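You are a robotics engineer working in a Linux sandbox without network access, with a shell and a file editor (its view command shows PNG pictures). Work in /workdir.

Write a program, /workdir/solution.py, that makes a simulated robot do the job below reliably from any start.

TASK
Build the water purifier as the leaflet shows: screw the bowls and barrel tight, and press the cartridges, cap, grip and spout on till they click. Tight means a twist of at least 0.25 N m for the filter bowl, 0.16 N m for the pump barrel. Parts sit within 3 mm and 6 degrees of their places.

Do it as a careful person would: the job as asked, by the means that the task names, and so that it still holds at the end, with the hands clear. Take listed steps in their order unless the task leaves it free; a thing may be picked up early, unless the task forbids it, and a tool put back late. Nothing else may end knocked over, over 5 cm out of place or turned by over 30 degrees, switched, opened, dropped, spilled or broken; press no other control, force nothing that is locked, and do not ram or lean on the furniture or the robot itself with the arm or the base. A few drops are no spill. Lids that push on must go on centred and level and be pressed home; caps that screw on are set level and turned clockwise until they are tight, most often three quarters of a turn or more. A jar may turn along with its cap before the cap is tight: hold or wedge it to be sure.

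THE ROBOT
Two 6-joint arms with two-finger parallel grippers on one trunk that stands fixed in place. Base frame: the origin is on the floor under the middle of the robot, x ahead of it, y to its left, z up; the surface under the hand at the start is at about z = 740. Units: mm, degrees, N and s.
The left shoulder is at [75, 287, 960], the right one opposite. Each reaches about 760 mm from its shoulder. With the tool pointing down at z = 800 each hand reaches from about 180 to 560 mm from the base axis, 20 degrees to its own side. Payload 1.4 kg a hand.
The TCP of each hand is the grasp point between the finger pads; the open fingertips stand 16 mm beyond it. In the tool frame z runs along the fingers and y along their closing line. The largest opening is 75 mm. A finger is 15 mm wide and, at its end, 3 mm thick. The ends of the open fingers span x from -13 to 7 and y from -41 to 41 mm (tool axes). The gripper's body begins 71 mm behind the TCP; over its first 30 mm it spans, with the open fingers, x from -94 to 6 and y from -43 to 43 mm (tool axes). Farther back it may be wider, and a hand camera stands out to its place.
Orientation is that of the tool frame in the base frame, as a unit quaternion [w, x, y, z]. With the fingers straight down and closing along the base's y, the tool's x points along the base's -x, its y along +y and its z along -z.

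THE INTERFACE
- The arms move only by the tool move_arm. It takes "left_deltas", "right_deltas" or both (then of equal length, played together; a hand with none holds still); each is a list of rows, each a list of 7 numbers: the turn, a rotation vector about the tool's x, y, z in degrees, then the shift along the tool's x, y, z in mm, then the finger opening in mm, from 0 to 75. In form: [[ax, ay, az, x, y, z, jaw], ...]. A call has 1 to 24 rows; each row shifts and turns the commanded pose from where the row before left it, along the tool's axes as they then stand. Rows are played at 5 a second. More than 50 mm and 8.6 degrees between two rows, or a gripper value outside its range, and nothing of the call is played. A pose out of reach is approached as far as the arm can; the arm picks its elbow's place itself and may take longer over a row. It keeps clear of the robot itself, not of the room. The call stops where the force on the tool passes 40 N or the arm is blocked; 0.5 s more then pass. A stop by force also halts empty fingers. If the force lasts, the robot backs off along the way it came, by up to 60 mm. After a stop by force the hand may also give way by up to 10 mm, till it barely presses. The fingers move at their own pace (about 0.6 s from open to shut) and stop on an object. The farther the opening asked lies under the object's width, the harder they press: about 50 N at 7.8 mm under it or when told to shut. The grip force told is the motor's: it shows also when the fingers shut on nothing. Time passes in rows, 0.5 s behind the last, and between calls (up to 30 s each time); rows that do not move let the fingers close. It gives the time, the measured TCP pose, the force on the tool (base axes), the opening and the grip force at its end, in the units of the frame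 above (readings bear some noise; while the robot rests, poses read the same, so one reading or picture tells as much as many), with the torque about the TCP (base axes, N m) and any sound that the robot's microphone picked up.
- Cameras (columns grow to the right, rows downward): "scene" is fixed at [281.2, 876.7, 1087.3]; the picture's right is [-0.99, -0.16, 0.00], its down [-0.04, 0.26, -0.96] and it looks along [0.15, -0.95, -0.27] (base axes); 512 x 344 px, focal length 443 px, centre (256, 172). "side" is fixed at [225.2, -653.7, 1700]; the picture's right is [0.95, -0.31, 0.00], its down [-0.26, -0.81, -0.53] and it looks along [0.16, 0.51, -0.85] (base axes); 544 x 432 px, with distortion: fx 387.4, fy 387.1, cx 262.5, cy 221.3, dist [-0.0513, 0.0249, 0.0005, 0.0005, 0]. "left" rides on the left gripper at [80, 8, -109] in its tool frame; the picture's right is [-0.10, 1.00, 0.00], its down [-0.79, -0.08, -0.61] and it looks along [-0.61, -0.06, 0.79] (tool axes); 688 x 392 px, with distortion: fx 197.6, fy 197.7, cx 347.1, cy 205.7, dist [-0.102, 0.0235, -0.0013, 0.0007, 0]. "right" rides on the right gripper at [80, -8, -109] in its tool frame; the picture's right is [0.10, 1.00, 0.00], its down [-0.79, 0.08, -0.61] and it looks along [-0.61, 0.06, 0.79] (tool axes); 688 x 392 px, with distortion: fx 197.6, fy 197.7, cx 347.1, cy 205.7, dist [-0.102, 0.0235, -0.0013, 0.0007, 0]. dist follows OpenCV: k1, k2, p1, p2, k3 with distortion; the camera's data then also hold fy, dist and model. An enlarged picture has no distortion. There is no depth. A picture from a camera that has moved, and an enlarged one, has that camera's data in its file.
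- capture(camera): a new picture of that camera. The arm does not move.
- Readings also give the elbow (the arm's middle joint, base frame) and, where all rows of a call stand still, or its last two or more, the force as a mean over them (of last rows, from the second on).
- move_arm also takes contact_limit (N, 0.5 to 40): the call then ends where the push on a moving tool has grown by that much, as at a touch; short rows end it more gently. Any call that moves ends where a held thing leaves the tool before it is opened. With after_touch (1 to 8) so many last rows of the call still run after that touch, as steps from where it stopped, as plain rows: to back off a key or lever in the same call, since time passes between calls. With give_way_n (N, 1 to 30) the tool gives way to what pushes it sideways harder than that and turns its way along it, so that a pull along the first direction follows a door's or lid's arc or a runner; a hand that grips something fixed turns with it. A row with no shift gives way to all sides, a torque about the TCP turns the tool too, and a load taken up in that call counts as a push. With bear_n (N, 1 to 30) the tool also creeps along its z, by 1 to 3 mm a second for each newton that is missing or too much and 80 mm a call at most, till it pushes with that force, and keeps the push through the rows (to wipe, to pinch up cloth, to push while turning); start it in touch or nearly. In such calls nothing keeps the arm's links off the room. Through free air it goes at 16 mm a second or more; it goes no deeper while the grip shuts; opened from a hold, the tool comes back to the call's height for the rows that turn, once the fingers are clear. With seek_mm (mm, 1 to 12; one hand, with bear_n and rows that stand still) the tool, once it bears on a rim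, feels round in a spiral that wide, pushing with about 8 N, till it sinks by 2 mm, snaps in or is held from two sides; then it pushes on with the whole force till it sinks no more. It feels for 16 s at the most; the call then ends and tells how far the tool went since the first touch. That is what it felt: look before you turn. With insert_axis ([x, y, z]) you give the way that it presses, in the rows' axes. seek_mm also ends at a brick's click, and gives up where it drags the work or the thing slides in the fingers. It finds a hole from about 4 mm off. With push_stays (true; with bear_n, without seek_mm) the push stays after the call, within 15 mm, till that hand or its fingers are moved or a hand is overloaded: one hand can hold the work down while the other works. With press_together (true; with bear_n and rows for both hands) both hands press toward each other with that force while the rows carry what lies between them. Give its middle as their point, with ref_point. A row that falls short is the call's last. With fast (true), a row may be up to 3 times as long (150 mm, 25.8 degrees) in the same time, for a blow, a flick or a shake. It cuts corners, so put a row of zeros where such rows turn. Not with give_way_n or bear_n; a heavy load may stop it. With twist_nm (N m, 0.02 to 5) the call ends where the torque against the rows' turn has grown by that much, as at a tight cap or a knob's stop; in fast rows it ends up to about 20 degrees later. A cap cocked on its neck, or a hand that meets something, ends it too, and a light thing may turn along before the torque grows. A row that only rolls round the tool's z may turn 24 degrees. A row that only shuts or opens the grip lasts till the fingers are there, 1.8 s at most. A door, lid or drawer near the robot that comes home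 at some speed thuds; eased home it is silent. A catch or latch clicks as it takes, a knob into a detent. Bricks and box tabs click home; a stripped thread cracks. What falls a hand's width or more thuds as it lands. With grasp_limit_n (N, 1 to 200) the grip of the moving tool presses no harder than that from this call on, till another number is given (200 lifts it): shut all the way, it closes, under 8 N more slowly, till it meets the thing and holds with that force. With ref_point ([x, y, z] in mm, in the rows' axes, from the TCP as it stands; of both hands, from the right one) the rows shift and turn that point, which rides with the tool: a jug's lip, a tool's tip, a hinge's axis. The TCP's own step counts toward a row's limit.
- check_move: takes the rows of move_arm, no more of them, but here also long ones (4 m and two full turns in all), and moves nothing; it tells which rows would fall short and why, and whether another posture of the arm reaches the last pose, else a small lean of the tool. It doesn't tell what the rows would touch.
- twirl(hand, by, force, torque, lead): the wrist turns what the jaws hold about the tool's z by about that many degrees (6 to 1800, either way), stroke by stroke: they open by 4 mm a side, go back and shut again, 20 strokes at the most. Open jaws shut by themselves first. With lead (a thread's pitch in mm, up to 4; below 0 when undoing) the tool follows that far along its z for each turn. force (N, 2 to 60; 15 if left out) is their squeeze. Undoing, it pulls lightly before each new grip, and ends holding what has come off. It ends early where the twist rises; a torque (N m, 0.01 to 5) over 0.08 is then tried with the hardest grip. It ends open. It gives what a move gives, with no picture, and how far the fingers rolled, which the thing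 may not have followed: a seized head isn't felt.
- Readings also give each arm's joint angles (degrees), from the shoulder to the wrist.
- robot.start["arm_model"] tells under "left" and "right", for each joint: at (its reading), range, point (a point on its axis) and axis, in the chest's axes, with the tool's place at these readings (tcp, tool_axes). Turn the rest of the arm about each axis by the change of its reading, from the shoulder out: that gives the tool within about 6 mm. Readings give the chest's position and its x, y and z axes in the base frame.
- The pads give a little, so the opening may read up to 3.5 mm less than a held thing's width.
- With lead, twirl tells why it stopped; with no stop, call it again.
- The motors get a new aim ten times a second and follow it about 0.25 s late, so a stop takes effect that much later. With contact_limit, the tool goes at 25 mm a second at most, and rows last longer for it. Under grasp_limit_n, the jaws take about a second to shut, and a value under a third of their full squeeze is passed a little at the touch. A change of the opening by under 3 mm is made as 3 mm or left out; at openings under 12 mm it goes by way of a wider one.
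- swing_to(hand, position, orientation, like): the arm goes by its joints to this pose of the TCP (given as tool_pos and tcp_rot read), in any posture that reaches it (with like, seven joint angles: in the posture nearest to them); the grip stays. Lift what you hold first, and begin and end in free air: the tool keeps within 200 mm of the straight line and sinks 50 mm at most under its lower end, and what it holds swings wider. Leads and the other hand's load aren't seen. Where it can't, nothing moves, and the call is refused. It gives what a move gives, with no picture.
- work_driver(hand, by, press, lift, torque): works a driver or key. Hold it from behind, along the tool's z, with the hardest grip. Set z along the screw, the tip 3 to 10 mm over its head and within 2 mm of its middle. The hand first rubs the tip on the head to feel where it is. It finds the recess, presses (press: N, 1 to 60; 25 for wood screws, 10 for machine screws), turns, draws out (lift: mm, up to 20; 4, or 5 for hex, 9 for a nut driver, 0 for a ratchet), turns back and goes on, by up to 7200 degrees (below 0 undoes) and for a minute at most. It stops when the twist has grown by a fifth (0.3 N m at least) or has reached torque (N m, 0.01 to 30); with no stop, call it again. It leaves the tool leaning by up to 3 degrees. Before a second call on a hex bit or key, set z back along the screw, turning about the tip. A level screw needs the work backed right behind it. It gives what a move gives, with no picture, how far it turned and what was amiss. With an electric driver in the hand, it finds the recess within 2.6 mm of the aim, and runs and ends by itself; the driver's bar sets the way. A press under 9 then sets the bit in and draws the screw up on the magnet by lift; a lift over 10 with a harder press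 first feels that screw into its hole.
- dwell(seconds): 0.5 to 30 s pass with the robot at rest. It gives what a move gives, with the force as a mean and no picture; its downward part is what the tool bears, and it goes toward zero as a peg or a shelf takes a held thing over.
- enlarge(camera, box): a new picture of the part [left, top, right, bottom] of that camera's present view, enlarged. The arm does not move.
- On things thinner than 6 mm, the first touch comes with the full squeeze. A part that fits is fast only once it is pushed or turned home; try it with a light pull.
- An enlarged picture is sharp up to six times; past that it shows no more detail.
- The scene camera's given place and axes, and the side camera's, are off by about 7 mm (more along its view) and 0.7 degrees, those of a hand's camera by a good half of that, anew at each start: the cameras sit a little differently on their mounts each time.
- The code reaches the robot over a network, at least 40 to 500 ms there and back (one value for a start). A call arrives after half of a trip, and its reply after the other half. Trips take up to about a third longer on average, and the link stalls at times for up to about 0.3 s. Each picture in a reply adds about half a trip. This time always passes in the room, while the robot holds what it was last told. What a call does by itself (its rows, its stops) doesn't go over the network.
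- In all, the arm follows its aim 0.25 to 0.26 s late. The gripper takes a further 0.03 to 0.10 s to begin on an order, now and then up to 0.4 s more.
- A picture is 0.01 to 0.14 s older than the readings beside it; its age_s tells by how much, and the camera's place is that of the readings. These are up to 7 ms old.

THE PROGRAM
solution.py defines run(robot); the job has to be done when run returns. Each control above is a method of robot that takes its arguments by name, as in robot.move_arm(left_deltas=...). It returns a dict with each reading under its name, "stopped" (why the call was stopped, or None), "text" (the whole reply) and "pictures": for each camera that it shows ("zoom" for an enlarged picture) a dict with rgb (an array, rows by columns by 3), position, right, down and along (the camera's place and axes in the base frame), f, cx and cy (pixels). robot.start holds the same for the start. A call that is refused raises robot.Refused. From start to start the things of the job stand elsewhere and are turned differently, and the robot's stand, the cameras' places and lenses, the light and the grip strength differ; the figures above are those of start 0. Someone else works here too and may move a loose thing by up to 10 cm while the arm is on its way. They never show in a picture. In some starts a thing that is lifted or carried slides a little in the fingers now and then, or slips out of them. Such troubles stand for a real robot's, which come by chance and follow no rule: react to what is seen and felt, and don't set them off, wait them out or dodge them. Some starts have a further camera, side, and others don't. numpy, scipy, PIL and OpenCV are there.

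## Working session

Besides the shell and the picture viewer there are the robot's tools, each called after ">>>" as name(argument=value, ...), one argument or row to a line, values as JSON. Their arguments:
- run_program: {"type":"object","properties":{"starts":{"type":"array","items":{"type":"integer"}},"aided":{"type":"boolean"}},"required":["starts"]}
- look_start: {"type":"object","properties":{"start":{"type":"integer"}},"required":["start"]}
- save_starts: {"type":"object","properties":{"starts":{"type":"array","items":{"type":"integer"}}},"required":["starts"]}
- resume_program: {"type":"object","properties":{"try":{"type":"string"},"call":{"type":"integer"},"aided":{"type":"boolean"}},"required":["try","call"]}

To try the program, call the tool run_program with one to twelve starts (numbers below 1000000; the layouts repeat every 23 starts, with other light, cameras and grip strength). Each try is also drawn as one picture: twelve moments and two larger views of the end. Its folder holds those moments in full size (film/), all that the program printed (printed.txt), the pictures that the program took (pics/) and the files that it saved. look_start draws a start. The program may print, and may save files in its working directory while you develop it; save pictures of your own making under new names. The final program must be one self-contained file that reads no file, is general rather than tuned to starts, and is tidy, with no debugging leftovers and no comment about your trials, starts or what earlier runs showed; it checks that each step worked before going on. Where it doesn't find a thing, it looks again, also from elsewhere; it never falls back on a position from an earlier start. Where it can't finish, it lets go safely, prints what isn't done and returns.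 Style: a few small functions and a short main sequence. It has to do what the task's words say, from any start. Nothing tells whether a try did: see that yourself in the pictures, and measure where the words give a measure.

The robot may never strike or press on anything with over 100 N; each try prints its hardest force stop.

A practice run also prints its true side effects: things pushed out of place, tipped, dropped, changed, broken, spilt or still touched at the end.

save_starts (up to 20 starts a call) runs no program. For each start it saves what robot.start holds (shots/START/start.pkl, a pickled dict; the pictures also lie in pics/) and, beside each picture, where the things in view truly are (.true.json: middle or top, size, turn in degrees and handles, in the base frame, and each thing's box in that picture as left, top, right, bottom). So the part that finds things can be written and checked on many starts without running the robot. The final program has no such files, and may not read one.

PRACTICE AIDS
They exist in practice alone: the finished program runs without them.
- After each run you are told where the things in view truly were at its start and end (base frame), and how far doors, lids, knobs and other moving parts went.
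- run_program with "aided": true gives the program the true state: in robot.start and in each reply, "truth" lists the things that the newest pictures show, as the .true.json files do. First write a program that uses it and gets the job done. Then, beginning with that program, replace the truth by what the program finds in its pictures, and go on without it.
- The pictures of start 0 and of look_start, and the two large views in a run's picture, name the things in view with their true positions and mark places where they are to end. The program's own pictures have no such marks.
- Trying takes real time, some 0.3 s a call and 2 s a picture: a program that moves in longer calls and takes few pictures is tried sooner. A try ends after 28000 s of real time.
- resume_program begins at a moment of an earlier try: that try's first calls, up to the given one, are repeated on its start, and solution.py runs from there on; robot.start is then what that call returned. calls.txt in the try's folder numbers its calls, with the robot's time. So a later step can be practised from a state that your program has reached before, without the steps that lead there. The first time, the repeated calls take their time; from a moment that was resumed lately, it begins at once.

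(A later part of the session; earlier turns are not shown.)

```bash
cd /workdir; ls; wc -l src/*.py; cat src/d_arm.py
```

```text
dev
pics
runs
shots
solution.py
src
start0
tmp
   83 src/a_head.py
  191 src/b_shapes.py
   96 src/c_parts.py
  117 src/c_view.py
  207 src/d_arm.py
  104 src/e_calib.py
  108 src/f_bench.py
  173 src/g_find.py
  165 src/h_plan.py
  151 src/i_hands.py
  243 src/j_fit.py
  139 src/k_main.py
 1777 total
# ---------------------------------------------------------------- arms

LOW, HIGH = np.array([-100, -80, 32, -84, -84, -114]), np.array([100, 112, 165, 84, 84, 114])
FOREARM, CRANK = np.hypot(60, 245), np.degrees(np.arctan2(60, 245))
SHOULDER = np.eye(6)[1]
FRICTION = np.array([.28, .6, .22, .22, .42, .35])
STIFFNESS = np.array([80, 80, 80, 10, 10, 10])
FLEX = .05
TABLE = 740
OPEN = 75


def links(side, q):
    """The poses of elbow, wrist and tool in the robot's frame for the joint angles q."""
    q = np.moveaxis(q, -1, 0)
    elbow = shift(60, 300 * side, 960) @ rot('z', q[0]) @ shift(20) @ rot('y', q[1]) @ shift(z=264) @ rot('y', q[2])
    wrist = elbow @ shift(-60, 0, 245) @ rot('y', q[3]) @ shift(z=74)
    return elbow, wrist, wrist @ rot('x', q[4]) @ rot('z', q[5]) @ shift(44, 0, 166.3)


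def forward(side, q):
    return links(side, q)[2]


def inverse(side, T):
    """The joint angles for the tool's pose in the robot's frame; NaN where it is out of reach."""
    wrist = (T @ [-44, 0, -166.3, 1])[..., :3] - [60, 300 * side, 960]
    M = rot('z', -azimuth(wrist)) @ T
    pitch = np.radians((np.degrees(np.arctan2(M[..., 0, 2], M[..., 2, 2])) + 40) % 360 - 40)
    r, z = np.hypot(wrist[..., 0], wrist[..., 1]) - 20 - 74 * np.sin(pitch), wrist[..., 2] - 74 * np.cos(pitch)
    with np.errstate(invalid='ignore'):
        bend = np.arccos((r * r + z * z - 264 ** 2 - FOREARM ** 2) / (2 * 264 * FOREARM))
    lift = np.arctan2(r, z) - np.arctan2(FOREARM * np.sin(bend), 264 + FOREARM * np.cos(bend))
    q = [np.radians(azimuth(wrist)), lift, bend, pitch - lift - bend,
         np.arcsin(np.clip(-M[..., 1, 2], -1, 1)), np.arctan2(M[..., 1, 0], M[..., 1, 1])]
    return np.degrees(np.stack(q, -1)) + [0, 0, CRANK, -CRANK, 0, 0]


def camera_pose(picture):
    return frame(Rotation.from_matrix(np.transpose([picture[k] for k in ('right', 'down', 'along')])), picture['position'])


def straight(a, b):
    """Poses along the straight way from a to b."""
    w = untwist(b @ inv(a), a[:3, 3])
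    n = int(max(norm(w[:3]) / 4, norm(w[3:]) / 8)) + 1
    return np.array([twist(w * k / n, a[:3, 3]) @ a for k in range(1, n + 1)])


class Arm:
    """One arm: turns its readings into true poses and drives it against the friction of its joints.

    fix: the correction of its pose by the last close look. shunned: poses at which a step has failed.
    hold: the held part's pose in the tool frame. anchor: the same as it was gripped or has last slid to.
    """

    def __init__(self, robot, name):
        self.robot, self.name, self.side = robot, name, 1 if name == 'left' else -1
        self.offset, self.sag, self.stand = np.zeros(6), np.zeros(3), np.array([-530., 0, -TABLE])
        self.fix, self.jaw, self.shunned = np.eye(4), OPEN, []
        self.part = self.grasp = self.hold = self.anchor = None
        self.read(robot.start)
        self.aim, self.lead, self.lens = self.q, np.zeros(6), robot.start['pictures'][name]
        self.mount = self.told_mount = inv(forward(self.side, self.q)) @ camera_pose(self.lens)

    def read(self, reply):
        w, x, y, z = reply[self.name + '_tcp_rot']
        self.q = inverse(self.side, frame(Rotation.from_quat([x, y, z, w]), reply[self.name + '_tool_pos']))
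        self.gap, self.force = reply[self.name + '_finger_gap'], np.array(reply[self.name + '_contact_force'])
        self.torque = np.array(reply[self.name + '_ft_torque'])

    def error(self, q):
        """By how much the joints truly stand beyond their readings."""
        levers = np.sin(np.radians(np.cumsum(q[..., 1:4], -1))) * [1, 1, .8]
        error = np.zeros_like(q) + self.offset
        error[..., 1:4] += self.sag * np.cumsum(levers[..., ::-1], -1)[..., ::-1]
        return error

    def pose_at(self, q):
        return self.fix @ shift(*self.stand) @ forward(self.side, q + self.error(q))

    @property
    def pose(self):
        return self.pose_at(self.q)

    @property
    def droop(self):
        """How far the tool hangs below its aim."""
        return (self.pose_at(self.aim - self.lead) - self.pose)[2, 3]

    @property
    def slid(self):
        """Whether the held part has slid so far that it had better be gripped anew."""
        return norm((inv(self.hold) - self.grasp.tool)[:3, 3]) > 10

    @property
    def shoulder(self):
        return self.stand + [60, 300 * self.side, 960]

    def joints(self, T):
        """The readings at which the tool truly has that pose."""
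        q = inverse(self.side, inv(self.fix @ shift(*self.stand)) @ T)
        return q - self.error(q - self.offset)

    def room(self, T):
        """Degrees left to the nearest joint limit at that pose; below zero where it is out of reach."""
        q = self.joints(T)
        return np.nan_to_num(np.minimum(q - LOW, HIGH - q).min(-1), nan=-99)

    def send(self, aims, **options):
        """Plays rows that take the arm's aim through these joint angles."""
        poses = forward(self.side, np.vstack([self.aim, *aims]))
        rows = [[*map(float, untwist(inv(a) @ b)), float(self.jaw)] for a, b in zip(poses, poses[1:])]
        try:
            reply = self.robot.move_arm(**{self.name + '_deltas': rows}, **options)
        except self.robot.Refused as refusal:
            raise Failed(f'a move was refused: {refusal}')
        self.read(reply)
        self.aim = self.q if reply['stopped'] else aims[-1]
        heard = reply['text'].partition('heard:')[2].partition('\n')[0]
        if self.part and self.part.placed and ('snap' in heard or 'click' in heard):
            self.part.fast = True
        if self.part and self.gap < 2:
            raise Failed(f'the {self.part.name} slipped out of the fingers')
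        return reply

    def follow(self, path, pace=30, free=True, **options):
        """Goes along a path of joint readings at about pace mm a row; a free arm also makes up for its droop."""
        path = np.vstack([self.q, *path])
        if np.isnan(path).any():
            raise Failed(f'the {self.name} arm cannot reach there')
        poses = forward(self.side, path)
        turns = Rotation.from_matrix((inv(poses[:-1]) @ poses[1:])[:, :3, :3]).magnitude()
        lengths = np.r_[0, np.cumsum(np.maximum(norm(np.diff(poses[:, :3, 3], axis=0), axis=1), 320 * turns))]
        n = int(lengths[-1] / pace) + 2
        marks = lengths[-1] * np.clip((np.arange(n + 1) - .5) / (n - 1), 0, 1)
        steps = np.transpose([np.interp(marks, lengths, column) for column in path.T])
        aims, bias = [], (self.aim - self.q - self.lead) * (free and norm((self.pose_at(self.aim - self.lead) - self.pose)[:3, 3]) < 30)
        for before, q in zip(steps, steps[1:]):
            self.lead = np.clip(self.lead + 8 * (q - before), -FRICTION, FRICTION)
            aims.append(q + self.lead + bias)
        aims[:1] = np.linspace(self.aim, aims[0], 2 + int(abs(aims[0] - self.aim).sum() / 8))[1:]
        for k in range(0, len(aims), 24):
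            reply = self.send(aims[k:k + 24], **options)
            if reply['stopped']:
                break
        return reply

    def move(self, T, pace=20, **options):
        """Takes the tool straight to a pose."""
        return self.follow(self.joints(straight(self.pose, T)), pace, **options)

    def land(self, T, point):
        """Comes down to a pose with all joints sliding, the one way in which the arm stops twice at about the same place."""
        turns = 3 * unit(np.array(list(itertools.product((-1, -.4, .4, 1), repeat=3))))
        q = self.joints(np.array([[twist(share * np.r_[turn, 15 * Z], point) @ T for share in (1, .5, 0)] for turn in turns]))
        slides = (q[:, 0] - q[:, 2]) / FRICTION
        merit = abs(slides[:, :5]).min(1) + 9 * (slides[:, 0] > 0) + 3 * (slides[:, :5] * self.lead[:5] < 0).sum(1) / 5
        return checked(self, self.follow(q[np.nan_to_num(merit).argmax()], 5))

    def strain(self, q, point, force, torque=np.zeros(3)):
        """How far the aim must lie beyond q for the tool to push and twist so at that point (N, N m)."""
        motions = np.array([untwist(T, point) for T in self.pose_at(q + .01 * np.eye(6)) @ inv(self.pose_at(q))]) * 100
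        return np.degrees((motions[:, :3] @ torque + np.degrees(motions[:, 3:]) @ force / 1000) / STIFFNESS)

    def lean(self, aim, **options):
        if np.isnan(aim).any():
            raise Failed(f'the {self.name} arm cannot reach there')
        return self.send(np.linspace(self.aim, aim, 3 + int(abs(aim - self.aim).sum() / 5))[1:], **options)

    def push(self, T, point, most, rise=2.5):
        """Takes the tool straight down to T, against up to so many N, and eases off; a click ends it, too."""
        bias, force = self.aim - self.q, 0
        left = untwist(self.pose @ inv(T), point)[5]
        for _ in range(60):
            q = self.joints(shift(z=left - 3) @ T)
            strain = self.strain(q, point, -force * Z)
            reply = self.lean(q + bias + (1 + FLEX) * strain)
            here = self.q - FLEX * strain * (not reply['stopped'])
            before, left = left, untwist(self.pose_at(here) @ inv(T), point)[5]
            note('push', F=force, left=left, at=untwist(self.pose_at(here) @ inv(T), point)[:5], read=self.force)
            if self.part and self.part.fast or reply['stopped'] or left < 0 or force == most and before - left < .7:
                break
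            force = np.clip(force + rise * np.clip(1 - (before - left) / 2.5, -2, 1), 0, most)
        self.lean(here + bias)

    def grip(self, jaw, **options):
        self.jaw = jaw
        return self.send([self.aim], **options)

    def look(self, points=None):
        """An enlarged picture that holds these points, or all that lies before the fingers."""
        height, width = self.lens['rgb'].shape[:2]
        centre, box = np.array([self.lens['cx'], self.lens['cy']]), np.array([width / 4, 0, width * 3 / 4, height / 2])
        if points is not None:
            p = apply(inv(self.pose @ self.mount), points)
            p = np.clip(p[:, :2] / np.maximum(p[:, 2:], 1), -1.3, 1.3)
            r2 = (p ** 2).sum(1, keepdims=True)
            pixels = centre + self.lens['f'] * p * (1 + self.lens['dist'][0] * r2 + self.lens['dist'][1] * r2 ** 2)
            half = np.maximum(np.ptp(pixels, axis=0) / 2 + 5, np.array([width, height]) / 12)
            middle = np.clip((pixels.min(0) + pixels.max(0)) / 2, half, [width, height] - half)
            box = np.clip(np.r_[middle - half, middle + half], 0, [width, height] * 2)
        picture = self.robot.enlarge(camera=self.name, box=[int(b) for b in box])['pictures']['zoom']
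        self.q = inverse(self.side, camera_pose(picture) @ inv(self.told_mount))
        return View(picture, self.pose @ self.mount, hand_solids(self.gap)[:3] @ self.mount)
```

```bash
cd /workdir; cat src/g_find.py
```

```text
# ---------------------------------------------------------------- finding the parts

# A colour: the mix of log red, green and blue in which it stands out from the table, and by how much at least.
TONES = {'blue': ((-1, 0, 1), .6), 'grey': ((-1, 0, 1), .13), 'red': ((.5, -1, .5), .15), 'brass': ((.5, .5, -1), .3)}


def colour_patches(view, grid, known):
    """Maps, on a grid of points over the table, of what is blue, red, brass or grey and not among the known solids."""
    points = grid.reshape(-1, 3)
    seen = view.sees(points)
    seen[seen] = ~hidden(points[seen], view.pose[:3, 3], known - [0, 0, 0, 4])
    seen = seen.reshape(grid.shape[:2])
    r, g, b = np.moveaxis(2 * np.log(sample(view.image, view.project(grid))), -1, 0)
    tones = np.dstack([b - r, (r + b) / 2 - g])
    tones = (tones - np.median(tones[seen], axis=0)) * seen[..., None]
    wood = cv2.medianBlur(np.uint8(128 + 100 * tones[..., 0] * (abs(tones[..., 0]) < .6)), 65) / 100 - 1.28
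    cold, red = tones[..., 0] - wood, tones[..., 1]
    masks = (('blue', cold > .85, 8, 1), ('red', (red > .17) & (cold < 0), 7, 8), ('brass', (red < -.09) & (cold < -.25), 4, 1.6),
             ('grey', (cold > .17) & (cold < .85), 6, 1))
    return {colour: gain * cv2.GaussianBlur(np.float32(mask & seen), (0, 0), blur) for colour, mask, blur, gain in masks}


def hook_strength(pose, view):
    """1 where the picture shows steel along the hook of a spout that lies so, 0 where bare table, and a half where it is hidden."""
    points = apply(pose, between((14, 0, 85), (36, 0, 85), 2) + np.array([0, 11, -11])[:, None, None] * Z)
    seen = view.sees(points.reshape(-1, 3)).reshape(3, -1).all(0)
    cold = 2 * np.log(sample(view.image, view.project(points))) @ TONES['grey'][0]
    return np.clip(np.median((cold[0] - cold[1:].max(0))[seen]) / .25, 0, 1) if seen.sum() > 3 else .5


def mark_strength(part, pose, view):
    """About 1 where the picture shows the part's mark or hook where that pose has it, and -1 where on the other side."""
    if part.keyed and abs(pose[2, 2]) < .9:
        return np.clip(1 + 4 * np.subtract(*(hook_strength(twin, view) for twin in twins(part, pose))), -1, 1)
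    if not part.mark:
        return 1
    (low, high, cue, contrast), length, radius = part.mark, 2 * part.shape.middle[2], part.shape.pieces[0].radius
    around = radius * rot('z', azimuth(apply(inv(pose), view.pose[:3, 3])) + np.arange(-50, 51, 2))[:, :3, 0]
    values = []
    for levels in (np.linspace(low, high, 12), length - np.linspace(low, high, 12)):
        pixels = view.project(apply(pose, around + levels[:, None, None] * Z))
        across = np.log(sample(view.image, pixels).mean((0, 2)))
        values.append(across.mean() if cue == 'light' else .2 * np.log(abs(np.diff(across, 2)).mean()))
    return (values[0] - values[1]) / contrast


def colour_match(part, pose, view):
    """How well the part's outline at that pose sets off its colour from what lies around it."""
    (tone, margin), mask = TONES[part.colour], np.zeros(view.rgb.shape[:2], np.uint8)
    for piece in part.shape.pieces:
        cv2.fillConvexPoly(mask, cv2.convexHull(np.int32(view.project(apply(pose, piece.skin)))), 1)
    away = cv2.distanceTransform(1 - mask, cv2.DIST_L2, 3) * view.local(apply(pose, part.shape.middle))[2] / view.f
    tones = 2 * np.log(view.image) @ tone
    inside, outside = tones[mask > 0], tones[(away > 2) & (away < 9)]
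    if not (len(inside) and len(outside)):
        return 0
    limit = np.percentile(outside, 40) + margin
    return min(np.mean(inside > limit) / part.fill, 1) * np.mean(outside < limit)


def judged(part, guess, view, expected):
    """The resting pose next to the guess that best suits the picture, and how well it does, from 0 to 1.

    Colour counts less for a part that is expected there, for standing steel mirrors the table.
    """
    pose, met = fit(part.shape, guess, [view], [6, 6, 6, 5, 5, 4] if part.propped(guess) else [.4, .4, 6, 5, 5, 1.5], 9)
    return pose, met * max(colour_match(part, pose, view), .6 * expected)


def twins(part, pose):
    """The pose, and the one that a lying part is easily mistaken for: rolled over, or with its ends swapped."""
    if part.keyed:
        return [pose, pose @ rot('z', 2 * azimuth(-pose[2]))]
    return [pose] + [twist([0, 0, 180, 0, 0, 0], apply(pose, part.shape.middle)) @ pose] * bool(part.mark and abs(pose[2, 2]) < .9)


def identify(part, view, spot):
    """The best of all resting poses near the spot; the spout, or a part that is hard to find, may also lean on something."""
    found, expected = [], part.last_seen is not None and norm(spot - part.last_seen) < 160
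    for rest in part.postures + part.leanings * (part.keyed or part.searches > 1):
        poses = shift(*spot) @ rot('z', np.arange(0, 360, 360 if abs(rest[2, 2]) > .99 else 12)) @ rest
        for guess in search(part.shape, poses, view, 40):
            found.append(judged(part, guess, view, expected))
            found += [judged(part, twin, view, expected) for twin in twins(part, found[-1][0])[1:]]
    return max(((pose, score * np.clip(mark_strength(part, pose, view), .1, 1) * view.sees(apply(pose, part.shape.skin)).mean() ** 2
                 * (.8 if part.propped(pose) else 1)) for pose, score in found), key=lambda f: f[1])


def wide_look(arm):
    return arm.look(apply(arm.pose @ arm.mount, [(-1.1, -.8, 1), (1.1, .3, 1)]))


def sightings(bench, arm, centre, wanted):
    """Looks closely at each place round the centre where a wanted part may be; gives (score, name, pose) for each."""
    grid = centre + np.stack(np.meshgrid(*[np.arange(-260, 261, 2.)] * 2, [15]), -1)[:, :, 0]
    inside = (grid[..., 0] - arm.stand[0] > 200) & (bench.distance(grid) < 760)
    view, found = wide_look(arm), []
    spots = [(guess[:3, 3], [part]) for part in wanted if part.name == 'barrel' and part.last_seen is not None
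             for guess in search(BARREL, shift(*(centre + 70 * circle(4)).T), view, 70, 2)]
    for colour, patches in colour_patches(view, grid, bench.solids()).items():
        kinds, patches = {part.name: part for part in wanted if part.colour == colour}, patches * inside
        while kinds and patches.max() > .55:
            spots.append((grid.reshape(-1, 3)[patches.argmax()] * [1, 1, 0], kinds.values()))
            patches[norm(grid - spots[-1][0], axis=-1) < 57] = 0
    spots += [(ledge, [part]) for part in wanted if part.fell for ledge in bench.ledges if norm(ledge - centre) < 200]
    for spot, kinds in spots:
        close = arm.look(spot + [(-70, -70, 15), (-70, 70, 15), (70, -70, 15), (70, 70, 15), (0, 0, 130)]).behind(bench.solids())
        found += [(score, part.name, pose) for part in kinds for pose, score in [identify(part, close, spot)]]
    return found


def assign(bench, found, least):
    """Gives the missing parts the best sightings that no other part has taken."""
    for score, name, pose in sorted(found, key=lambda f: -f[0]):
        part = next((part for part in bench.missing() if part.name == name), None)
        if part and score > least:
            others = [other.middle for other in bench.parts if other.pose is not None]
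            if all(norm(apply(pose, part.shape.middle) - middle) > 32 for middle in others):
                part.pose = pose


def find_leaflet(bench):
    """Looks for the leaflet behind the base, so that the arms keep clear of it."""
    target, views = np.array([200, 0, 60]), []
    for choice, arm in itertools.product((0, 9), bench.arms):
        postures = viewpoints(arm, target, 430, 560)
        if len(postures):
            travel(bench, arm, arm.pose_at(postures[choice % len(postures)]))
            views.append(wide_look(arm))
            guesses = search(LEAFLET, shift(*target[:2]) @ rot('z', np.arange(-30, 31, 2)), views[-1], 200, 6)
            pose, met = max((fit(LEAFLET, guess, views[-1:], [.3, .3, 3, 8, 8, .3], 8) for guess in guesses), key=lambda f: f[1])
            note('leaflet', views[-1], LEAFLET, pose, met=met, at=apply(pose, 96.5 * X) - arm.stand, yaw=azimuth(pose[:3, 0]) - 90)
            if met > .5:
                return bench.fixtures.append((LEAFLET, pose))
    print('The leaflet is not to be seen.')


def check_neighbours(bench, arm, spot):
    """Measures anew the loose parts that are in sight round the spot; those that have gone from their places count as missing."""
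    for part in bench.parts:
        if part.pose is not None and not part.placed and norm(part.middle - spot) < 230:
            solids = np.r_[bench.solids(but=part), hand_solids(arm.gap)[:3] @ inv(arm.pose)]
            if hidden(apply(part.pose, part.shape.skin), (arm.pose @ arm.mount)[:3, 3], solids).mean() < .5:
                look_again(bench, arm, part)


def survey(bench, hint=None):
    """Looks over the table till no part is missing; first at the hint, the place where one was lost."""
    stand, found = bench.arms[0].stand * [1, 1, 0], []
    spots = [stand + (x, y * side, 0) for side in (1, -1) for x, y in ((600, 90), (600, 370), (340, 330), (330, 60))]
    if hint is not None:
        spots = [hint * [1, 1, 0]] + sorted(spots, key=lambda spot: norm(spot - hint))
    begun = min(part.searches for part in bench.missing())
    for count in range(begun, min(begun + 3, 10)):
        for part in bench.missing():
            part.searches += 1
        for spot in spots:
            arm = bench.arms[int(spot[1] < stand[1])]
            postures = viewpoints(arm, spot, 330, 420, min(12 * count, 40))
            if len(postures):
                travel(bench, arm, arm.pose_at(postures[7 * count % len(postures)]))
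                if hint is not None:
                    check_neighbours(bench, arm, spot)
                found += sightings(bench, arm, spot, bench.missing())
                assign(bench, found, .5)
            if not bench.missing():
                return
        assign(bench, found, .27)
        if not bench.missing():
            return
    raise Failed('not to be found: ' + ', '.join(part.name for part in bench.missing()))
```

```bash
cd /workdir; cat src/i_hands.py; cat src/k_main.py
```

```text
# ---------------------------------------------------------------- picking up and setting down

def box_round(shape, pose, margin):
    points = apply(pose, shape.skin)
    return np.vstack([points[::3] + margin * way for way in (X, Y, Z, -X, -Y, -Z)])


def look_again(bench, arm, part):
    """Measures from close by where the resting part is; gives how far off it was, or marks it as missing."""
    view = arm.look(box_round(part.shape, part.pose, 18)).behind(bench.solids(but=part))
    yaws = (0,) if abs(part.pose[2, 2]) > .9 else (-14, -7, 0, 7, 14)
    guesses = search(part.shape, [twist([0, 0, yaw, 0, 0, 0], part.middle) @ part.pose for yaw in yaws], view, 20)
    pose, score = max((judged(part, guess, view, True) for guess in guesses), key=lambda f: f[1])
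    note('look_again', view, part.shape, pose, score=score, mark=mark_strength(part, pose, view), off=untwist(pose @ inv(part.pose), part.middle))
    if score < .22 or mark_strength(part, pose, view) < -.5:
        arm.shunned.append(arm.pose)
        part.lose()
        return np.inf
    off, part.pose = norm(apply(pose, part.shape.skin) - apply(part.pose, part.shape.skin), axis=1).max(), pose
    return off


def measure_hold(arm, view=None):
    """Measures how the held part sits between the fingers; the farther it seems to have slid, the clearer that has to show."""
    shape, before, pose = arm.part.shape, arm.anchor, arm.pose @ arm.hold
    view = copy.copy(view or arm.look(np.r_[box_round(shape, pose, 8), box_round(shape, shift(z=-10) @ pose, 8)]))
    view.pose = arm.mount
    stays = fit(shape, before, [view], [.3, 1, .3, .6, .3, .6], 6, shape is SEAL)
    moves = np.r_[rot('y', np.array([0, 5, -5])), shift(*4 * circle(8).T[[0, 2, 1]])]
    if stays[1] < .7:
        moves = np.r_[moves, shift(*8 * circle(12).T[[0, 2, 1]])]
    slid = [fit(shape, move @ before, [view], [1, 2, 1, 2, .6, 2], 12, shape is SEAL) for move in moves]
    turns, ways = norm(np.reshape([untwist(hold @ inv(before)) for hold, _ in slid], (-1, 2, 3)), axis=2).T
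    merits = np.array([met for _, met in slid]) - turns / 40 - ways / 150 - (ways / 30) ** 2
    if max(merits) > stays[1] + .04:
        stays = slid[np.argmax(merits)]
        arm.anchor = stays[0]
    arm.hold = stays[0]
    note('hold', view, shape, arm.hold, met=stays[1], off=untwist(arm.hold @ inv(before), apply(before, np.zeros(3))), slid=untwist(arm.hold @ arm.grasp.tool))


def take(bench, part, grasp, look):
    """Grips the part; False where a look shows it elsewhere than was thought."""
    note('grasp', part=part.name, cost=grasp.cost, arm=grasp.arm.name, hold=grasp.hold, askew=grasp.askew, gap=grasp.gap,
         tilt=np.degrees(np.arctan2(-grasp.tool[2, 0], -grasp.tool[2, 2])))
    if np.isinf(grasp.cost):
        part.lose()
        raise Failed(f'the {part.name} cannot be reached')
    arm, arm.jaw = grasp.arm, grasp.gap
    travel(bench, arm, shift(z=HOVER) @ turned(part, grasp.hold, grasp.askew) @ grasp.tool)
    if look(bench, arm, part) > 16:
        return False
    tool = turned(part, grasp.hold, grasp.askew) @ grasp.tool
    arm.move(shift(z=35) @ tool @ shift(z=-12))
    arm.move(shift(z=8) @ tool @ shift(z=-10), 10)
    if look(bench, arm, part) > 16:
        rise(arm, 0)
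        return False
    tool = turned(part, grasp.hold, grasp.askew) @ grasp.tool
    reply = arm.move(shift(z=-4 * (apply(tool, finger_points(grasp.gap))[:, 2].min() < 1)) @ tool, 6)
    if not reply['stopped'] and 2.5 < (arm.pose - tool)[2, 3] < 12:
        reply = arm.move(tool, 6)
    note('at grasp', off=untwist(inv(tool) @ arm.pose), stopped=reply['stopped'])
    if reply['stopped'] or norm((arm.pose - tool)[:3, 3]) > 9:
        part.lose()
        raise Failed(f'the hand does not get down to the {part.name}')
    arm.part, arm.hold = part, inv(arm.pose) @ turned(part, grasp.hold, grasp.askew)
    arm.hold[1, 3] -= (arm.hold @ grasp.tool)[1, 3]
    arm.anchor, arm.grasp, part.pose, part.searches = arm.hold, grasp, None, 0
    arm.grip(0, grasp_limit_n=part.holds[grasp.hold].squeeze)
    note('gripped', gap=arm.gap, width=part.widths[grasp.hold])
    return True


def rise(arm, back):
    """Draws the hand back along the fingers and up; just up, or up by the shoulder, where the reach is too short."""
    ways = [arm.joints(np.r_[straight(arm.pose, via), straight(via, shift(z=HOVER - back / 2) @ via)])
            for via in (arm.pose @ shift(z=-back), arm.pose)]
    return arm.follow(next((way for way in ways if np.isfinite(way).all()), [arm.q - 5 * SHOULDER]), 12)


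def lift(arm):
    checked(arm, rise(arm, 0))
    measure_hold(arm)


def let_go(arm, pose):
    """Opens the fingers and lifts the hand off the part, which stays at that pose."""
    arm.part.pose, arm.part = pose, None
    arm.grip(min(arm.gap + SLACK + 2, OPEN))
    rise(arm, 20)


def set_down(bench, arm, pose):
    travel(bench, arm, shift(z=25) @ pose @ inv(arm.hold))
    measure_hold(arm)
    arm.move(shift(z=6) @ pose @ inv(arm.hold), 10)
    arm.push(shift(z=-4) @ pose @ inv(arm.hold), pose[:3, 3], 1)
    note('set down', off=untwist(inv(pose) @ arm.pose @ arm.hold))
    let_go(arm, pose)


def rake(bench, part, arm, start, end):
    """Draws a part that lies too far off for a grasp toward the robot, with the shut fingers laid over it."""
    arm.jaw = 0
    travel(bench, arm, shift(z=HOVER) @ start)
    if look_again(bench, arm, part) < 5:
        arm.move(shift(z=HOVER - 15) @ start, 8)
        arm.follow([arm.joints(straight(a, b)) for a, b in ((arm.pose, start), (start, end), (end, shift(z=HOVER) @ end))], 5)
        part.lose()


def pick_up(bench, plan):
    """Lifts the plan's part and gives the arm that holds it; or None where it had to be raked or has moved."""
    part, grasp = plan.part, plan.first_grasp(plan.relief)
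    far = bench.distance(part.middle) > (540 if np.isinf(grasp.cost) else 640 if abs(grasp.askew) > 20 else np.inf)
    if far and (stroke := raking_stroke(bench, part)):
        rake(bench, part, *stroke)
    elif take(bench, part, grasp, look_again):
        lift(grasp.arm)
        return grasp.arm


def fetch(bench, part):
    """Moves the part to a handier place if it leans, lies far off or will be hemmed in by the purifier; tells whether that is done."""
    plan, handy = Plan(bench, part), bench.distance(part.middle) < 620 and not part.propped(part.pose)
    if handy and plan.first_grasp(plan.later).cost < plan.first_grasp(plan.relief).cost + 1.5:
        return True
    if arm := pick_up(bench, plan):
        set_down(bench, arm, plan.next_stop(arm, may_fit=False)[1])
    return bool(arm)


def bring(bench, part):
    """Takes the part, by way of the table where the grasp has to change, to over its seat.

    Gives the arm and the seat, turned to suit that arm.
    """
    for _ in range(10):
        if part.pose is None:
            survey(bench, part.last_seen)
        plan = Plan(bench, part)
        if arm := pick_up(bench, plan):
            to_seat, pose = plan.next_stop(arm)
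            if to_seat:
                travel(bench, arm, shift(z=part.entry + 18) @ pose @ inv(arm.hold))
                return arm, pose
            set_down(bench, arm, pose)
    raise Failed(f'the {part.name} could not be got hold of')


# ---------------------------------------------------------------- the job

def get_ready(bench):
    """Calibrates both arms on the base and finds the leaflet, all parts and their stands."""
    for arm in bench.arms:
        swing(arm, parking(arm))
    for arm in bench.arms:
        arm.stand = bench.arms[0].stand
        calibrate(arm)
    find_leaflet(bench)
    survey(bench)
    a, b, piston = (part.middle * [1, 1, 0] for part in bench.parts if part.name in ('seal', 'piston'))
    bench.fixtures += [(RACK, shift(*(a + b) / 2) @ rot('z', azimuth(a - b) - 90)), (HOLDERS, shift(*piston))]
    bench.ledges.append(piston + 25 * Z)


def place(bench, part):
    """Sets the part loosely on its place; gives the arm that did."""
    arm, seat = bring(bench, part)
    part.fast = False
    if part.name == 'seal':
        lay_seal(bench, arm, seat)
    else:
        for mouth in part.mouths:
            enter(bench, arm, seat, *mouth)
        part.placed = True
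        if part.torque and arm.slid:
            raise Failed(f'the {part.name} has slid in the fingers')
    return arm


def turn_left(part):
    """How far a placed part has still to be turned."""
    return azimuth((inv(part.pose) @ part.seat)[:3, 0]) if part.keyed else -80 if part.torque else 0


def take_placed(bench, part):
    """Grips anew a part that stands loosely on its place; gives the arm that did."""
    if part.name == 'seal':
        return min(bench.arms, key=lambda arm: norm(arm.pose - part.seat))
    grasp = turning_grasp(bench, part, turn_left(part))
    if np.isinf(grasp.cost):
        part.placed = False
        raise Failed(f'the {part.name} cannot be turned as it stands')
    if not take(bench, part, grasp, see_placed):
        raise Failed(f'the {part.name} has moved')
    return grasp.arm


def fasten(bench, arm, part):
    """Screws or presses a placed part home and lets it go; tells whether a look shows it there."""
    if part.name == 'seal':
        return work_seal_down(bench, arm, part)
    (screw_on if part.torque else swivel if part.keyed else lower_piston if part.name == 'piston' else press_home)(bench, arm)
    let_go(arm, shift(z=0 if part.fast else held_height(arm)) @ held_seat(arm))
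    see_placed(bench, arm, part)
    return part.fast and (part.pose - part.seat)[2, 3] < 3


def free_hands(bench):
    """After a mishap: leaves what a hand still holds on its place or on the table."""
    for arm in (arm for arm in bench.arms if arm.part):
        part = arm.part
        with contextlib.suppress(Failed):
            arm.grip(0)
        if arm.gap < 2:
            part.pose, part.fell, arm.part = arm.pose @ arm.hold, True, None
            part.lose()
            arm.grip(SLACK)
            rise(arm, 0)
        elif part.placed:
            let_go(arm, held_seat(arm))
        else:
            plan = Plan(bench, part)
            try:
                set_down(bench, arm, plan.next_stop(arm, may_fit=False)[1])
            except Stuck:
                set_down(bench, arm, plan.last_resort(arm))
                part.fell = True
                part.lose()


def find_again(bench, part):
    """Looks for a lost part: on its place if it was last seen over that or isn't on the table, and all over the table."""
    target = apply(part.seat, part.shape.middle)
    for arm in bench.arms * int(norm((part.last_seen - target)[:2]) < 50):
        postures = viewpoints(arm, target, 260, 330)
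        if len(postures):
            part.pose, part.placed = part.seat_like(part.last_pose), True
            travel(bench, arm, arm.pose_at(bench.rng.choice(postures)))
            with contextlib.suppress(Failed):
                return (see_seal if part.name == 'seal' else see_placed)(bench, arm, part)
    try:
        survey(bench, part.last_seen)
    except Failed:
        part.last_seen = target
        raise


def install(bench, part):
    """Takes one part a step nearer to being fitted; tells whether it is."""
    arm = take_placed(bench, part) if part.placed else place(bench, part)
    part.fitted = fasten(bench, arm, part)
    return part.fitted


def persist(step, bench, part):
    """Repeats a step till it tells that it is done; after a mishap it frees the hands and finds the part anew."""
    for _ in range(10):
        try:
            free_hands(bench)
            if part.pose is None:
                find_again(bench, part)
            if step(bench, part):
                return
        except Failed as failure:
            print(f'Trying again: {failure}.')
            note('RETRY', why=str(failure))
            for arm in bench.arms:
                arm.shunned.append(arm.pose)
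                if not arm.part and arm.pose[2, 3] < 190:
                    with contextlib.suppress(Failed):
                        rise(arm, 0)
    raise Failed(f'the {part.name} could not be fitted')


def run(robot):
    bench = Bench(robot)
    try:
        get_ready(bench)
        for step, part in itertools.product((fetch, install), bench.parts):
            persist(step, bench, part)
        print('The purifier is built.')
    except Failed as failure:
        print(f'Stopped: {failure}. Not fitted:', ', '.join(part.name for part in bench.parts if not part.fitted))
    for arm in bench.arms:
        with contextlib.suppress(Failed):
            free_hands(bench)
            travel(bench, arm, arm.pose_at(parking(arm)))
```

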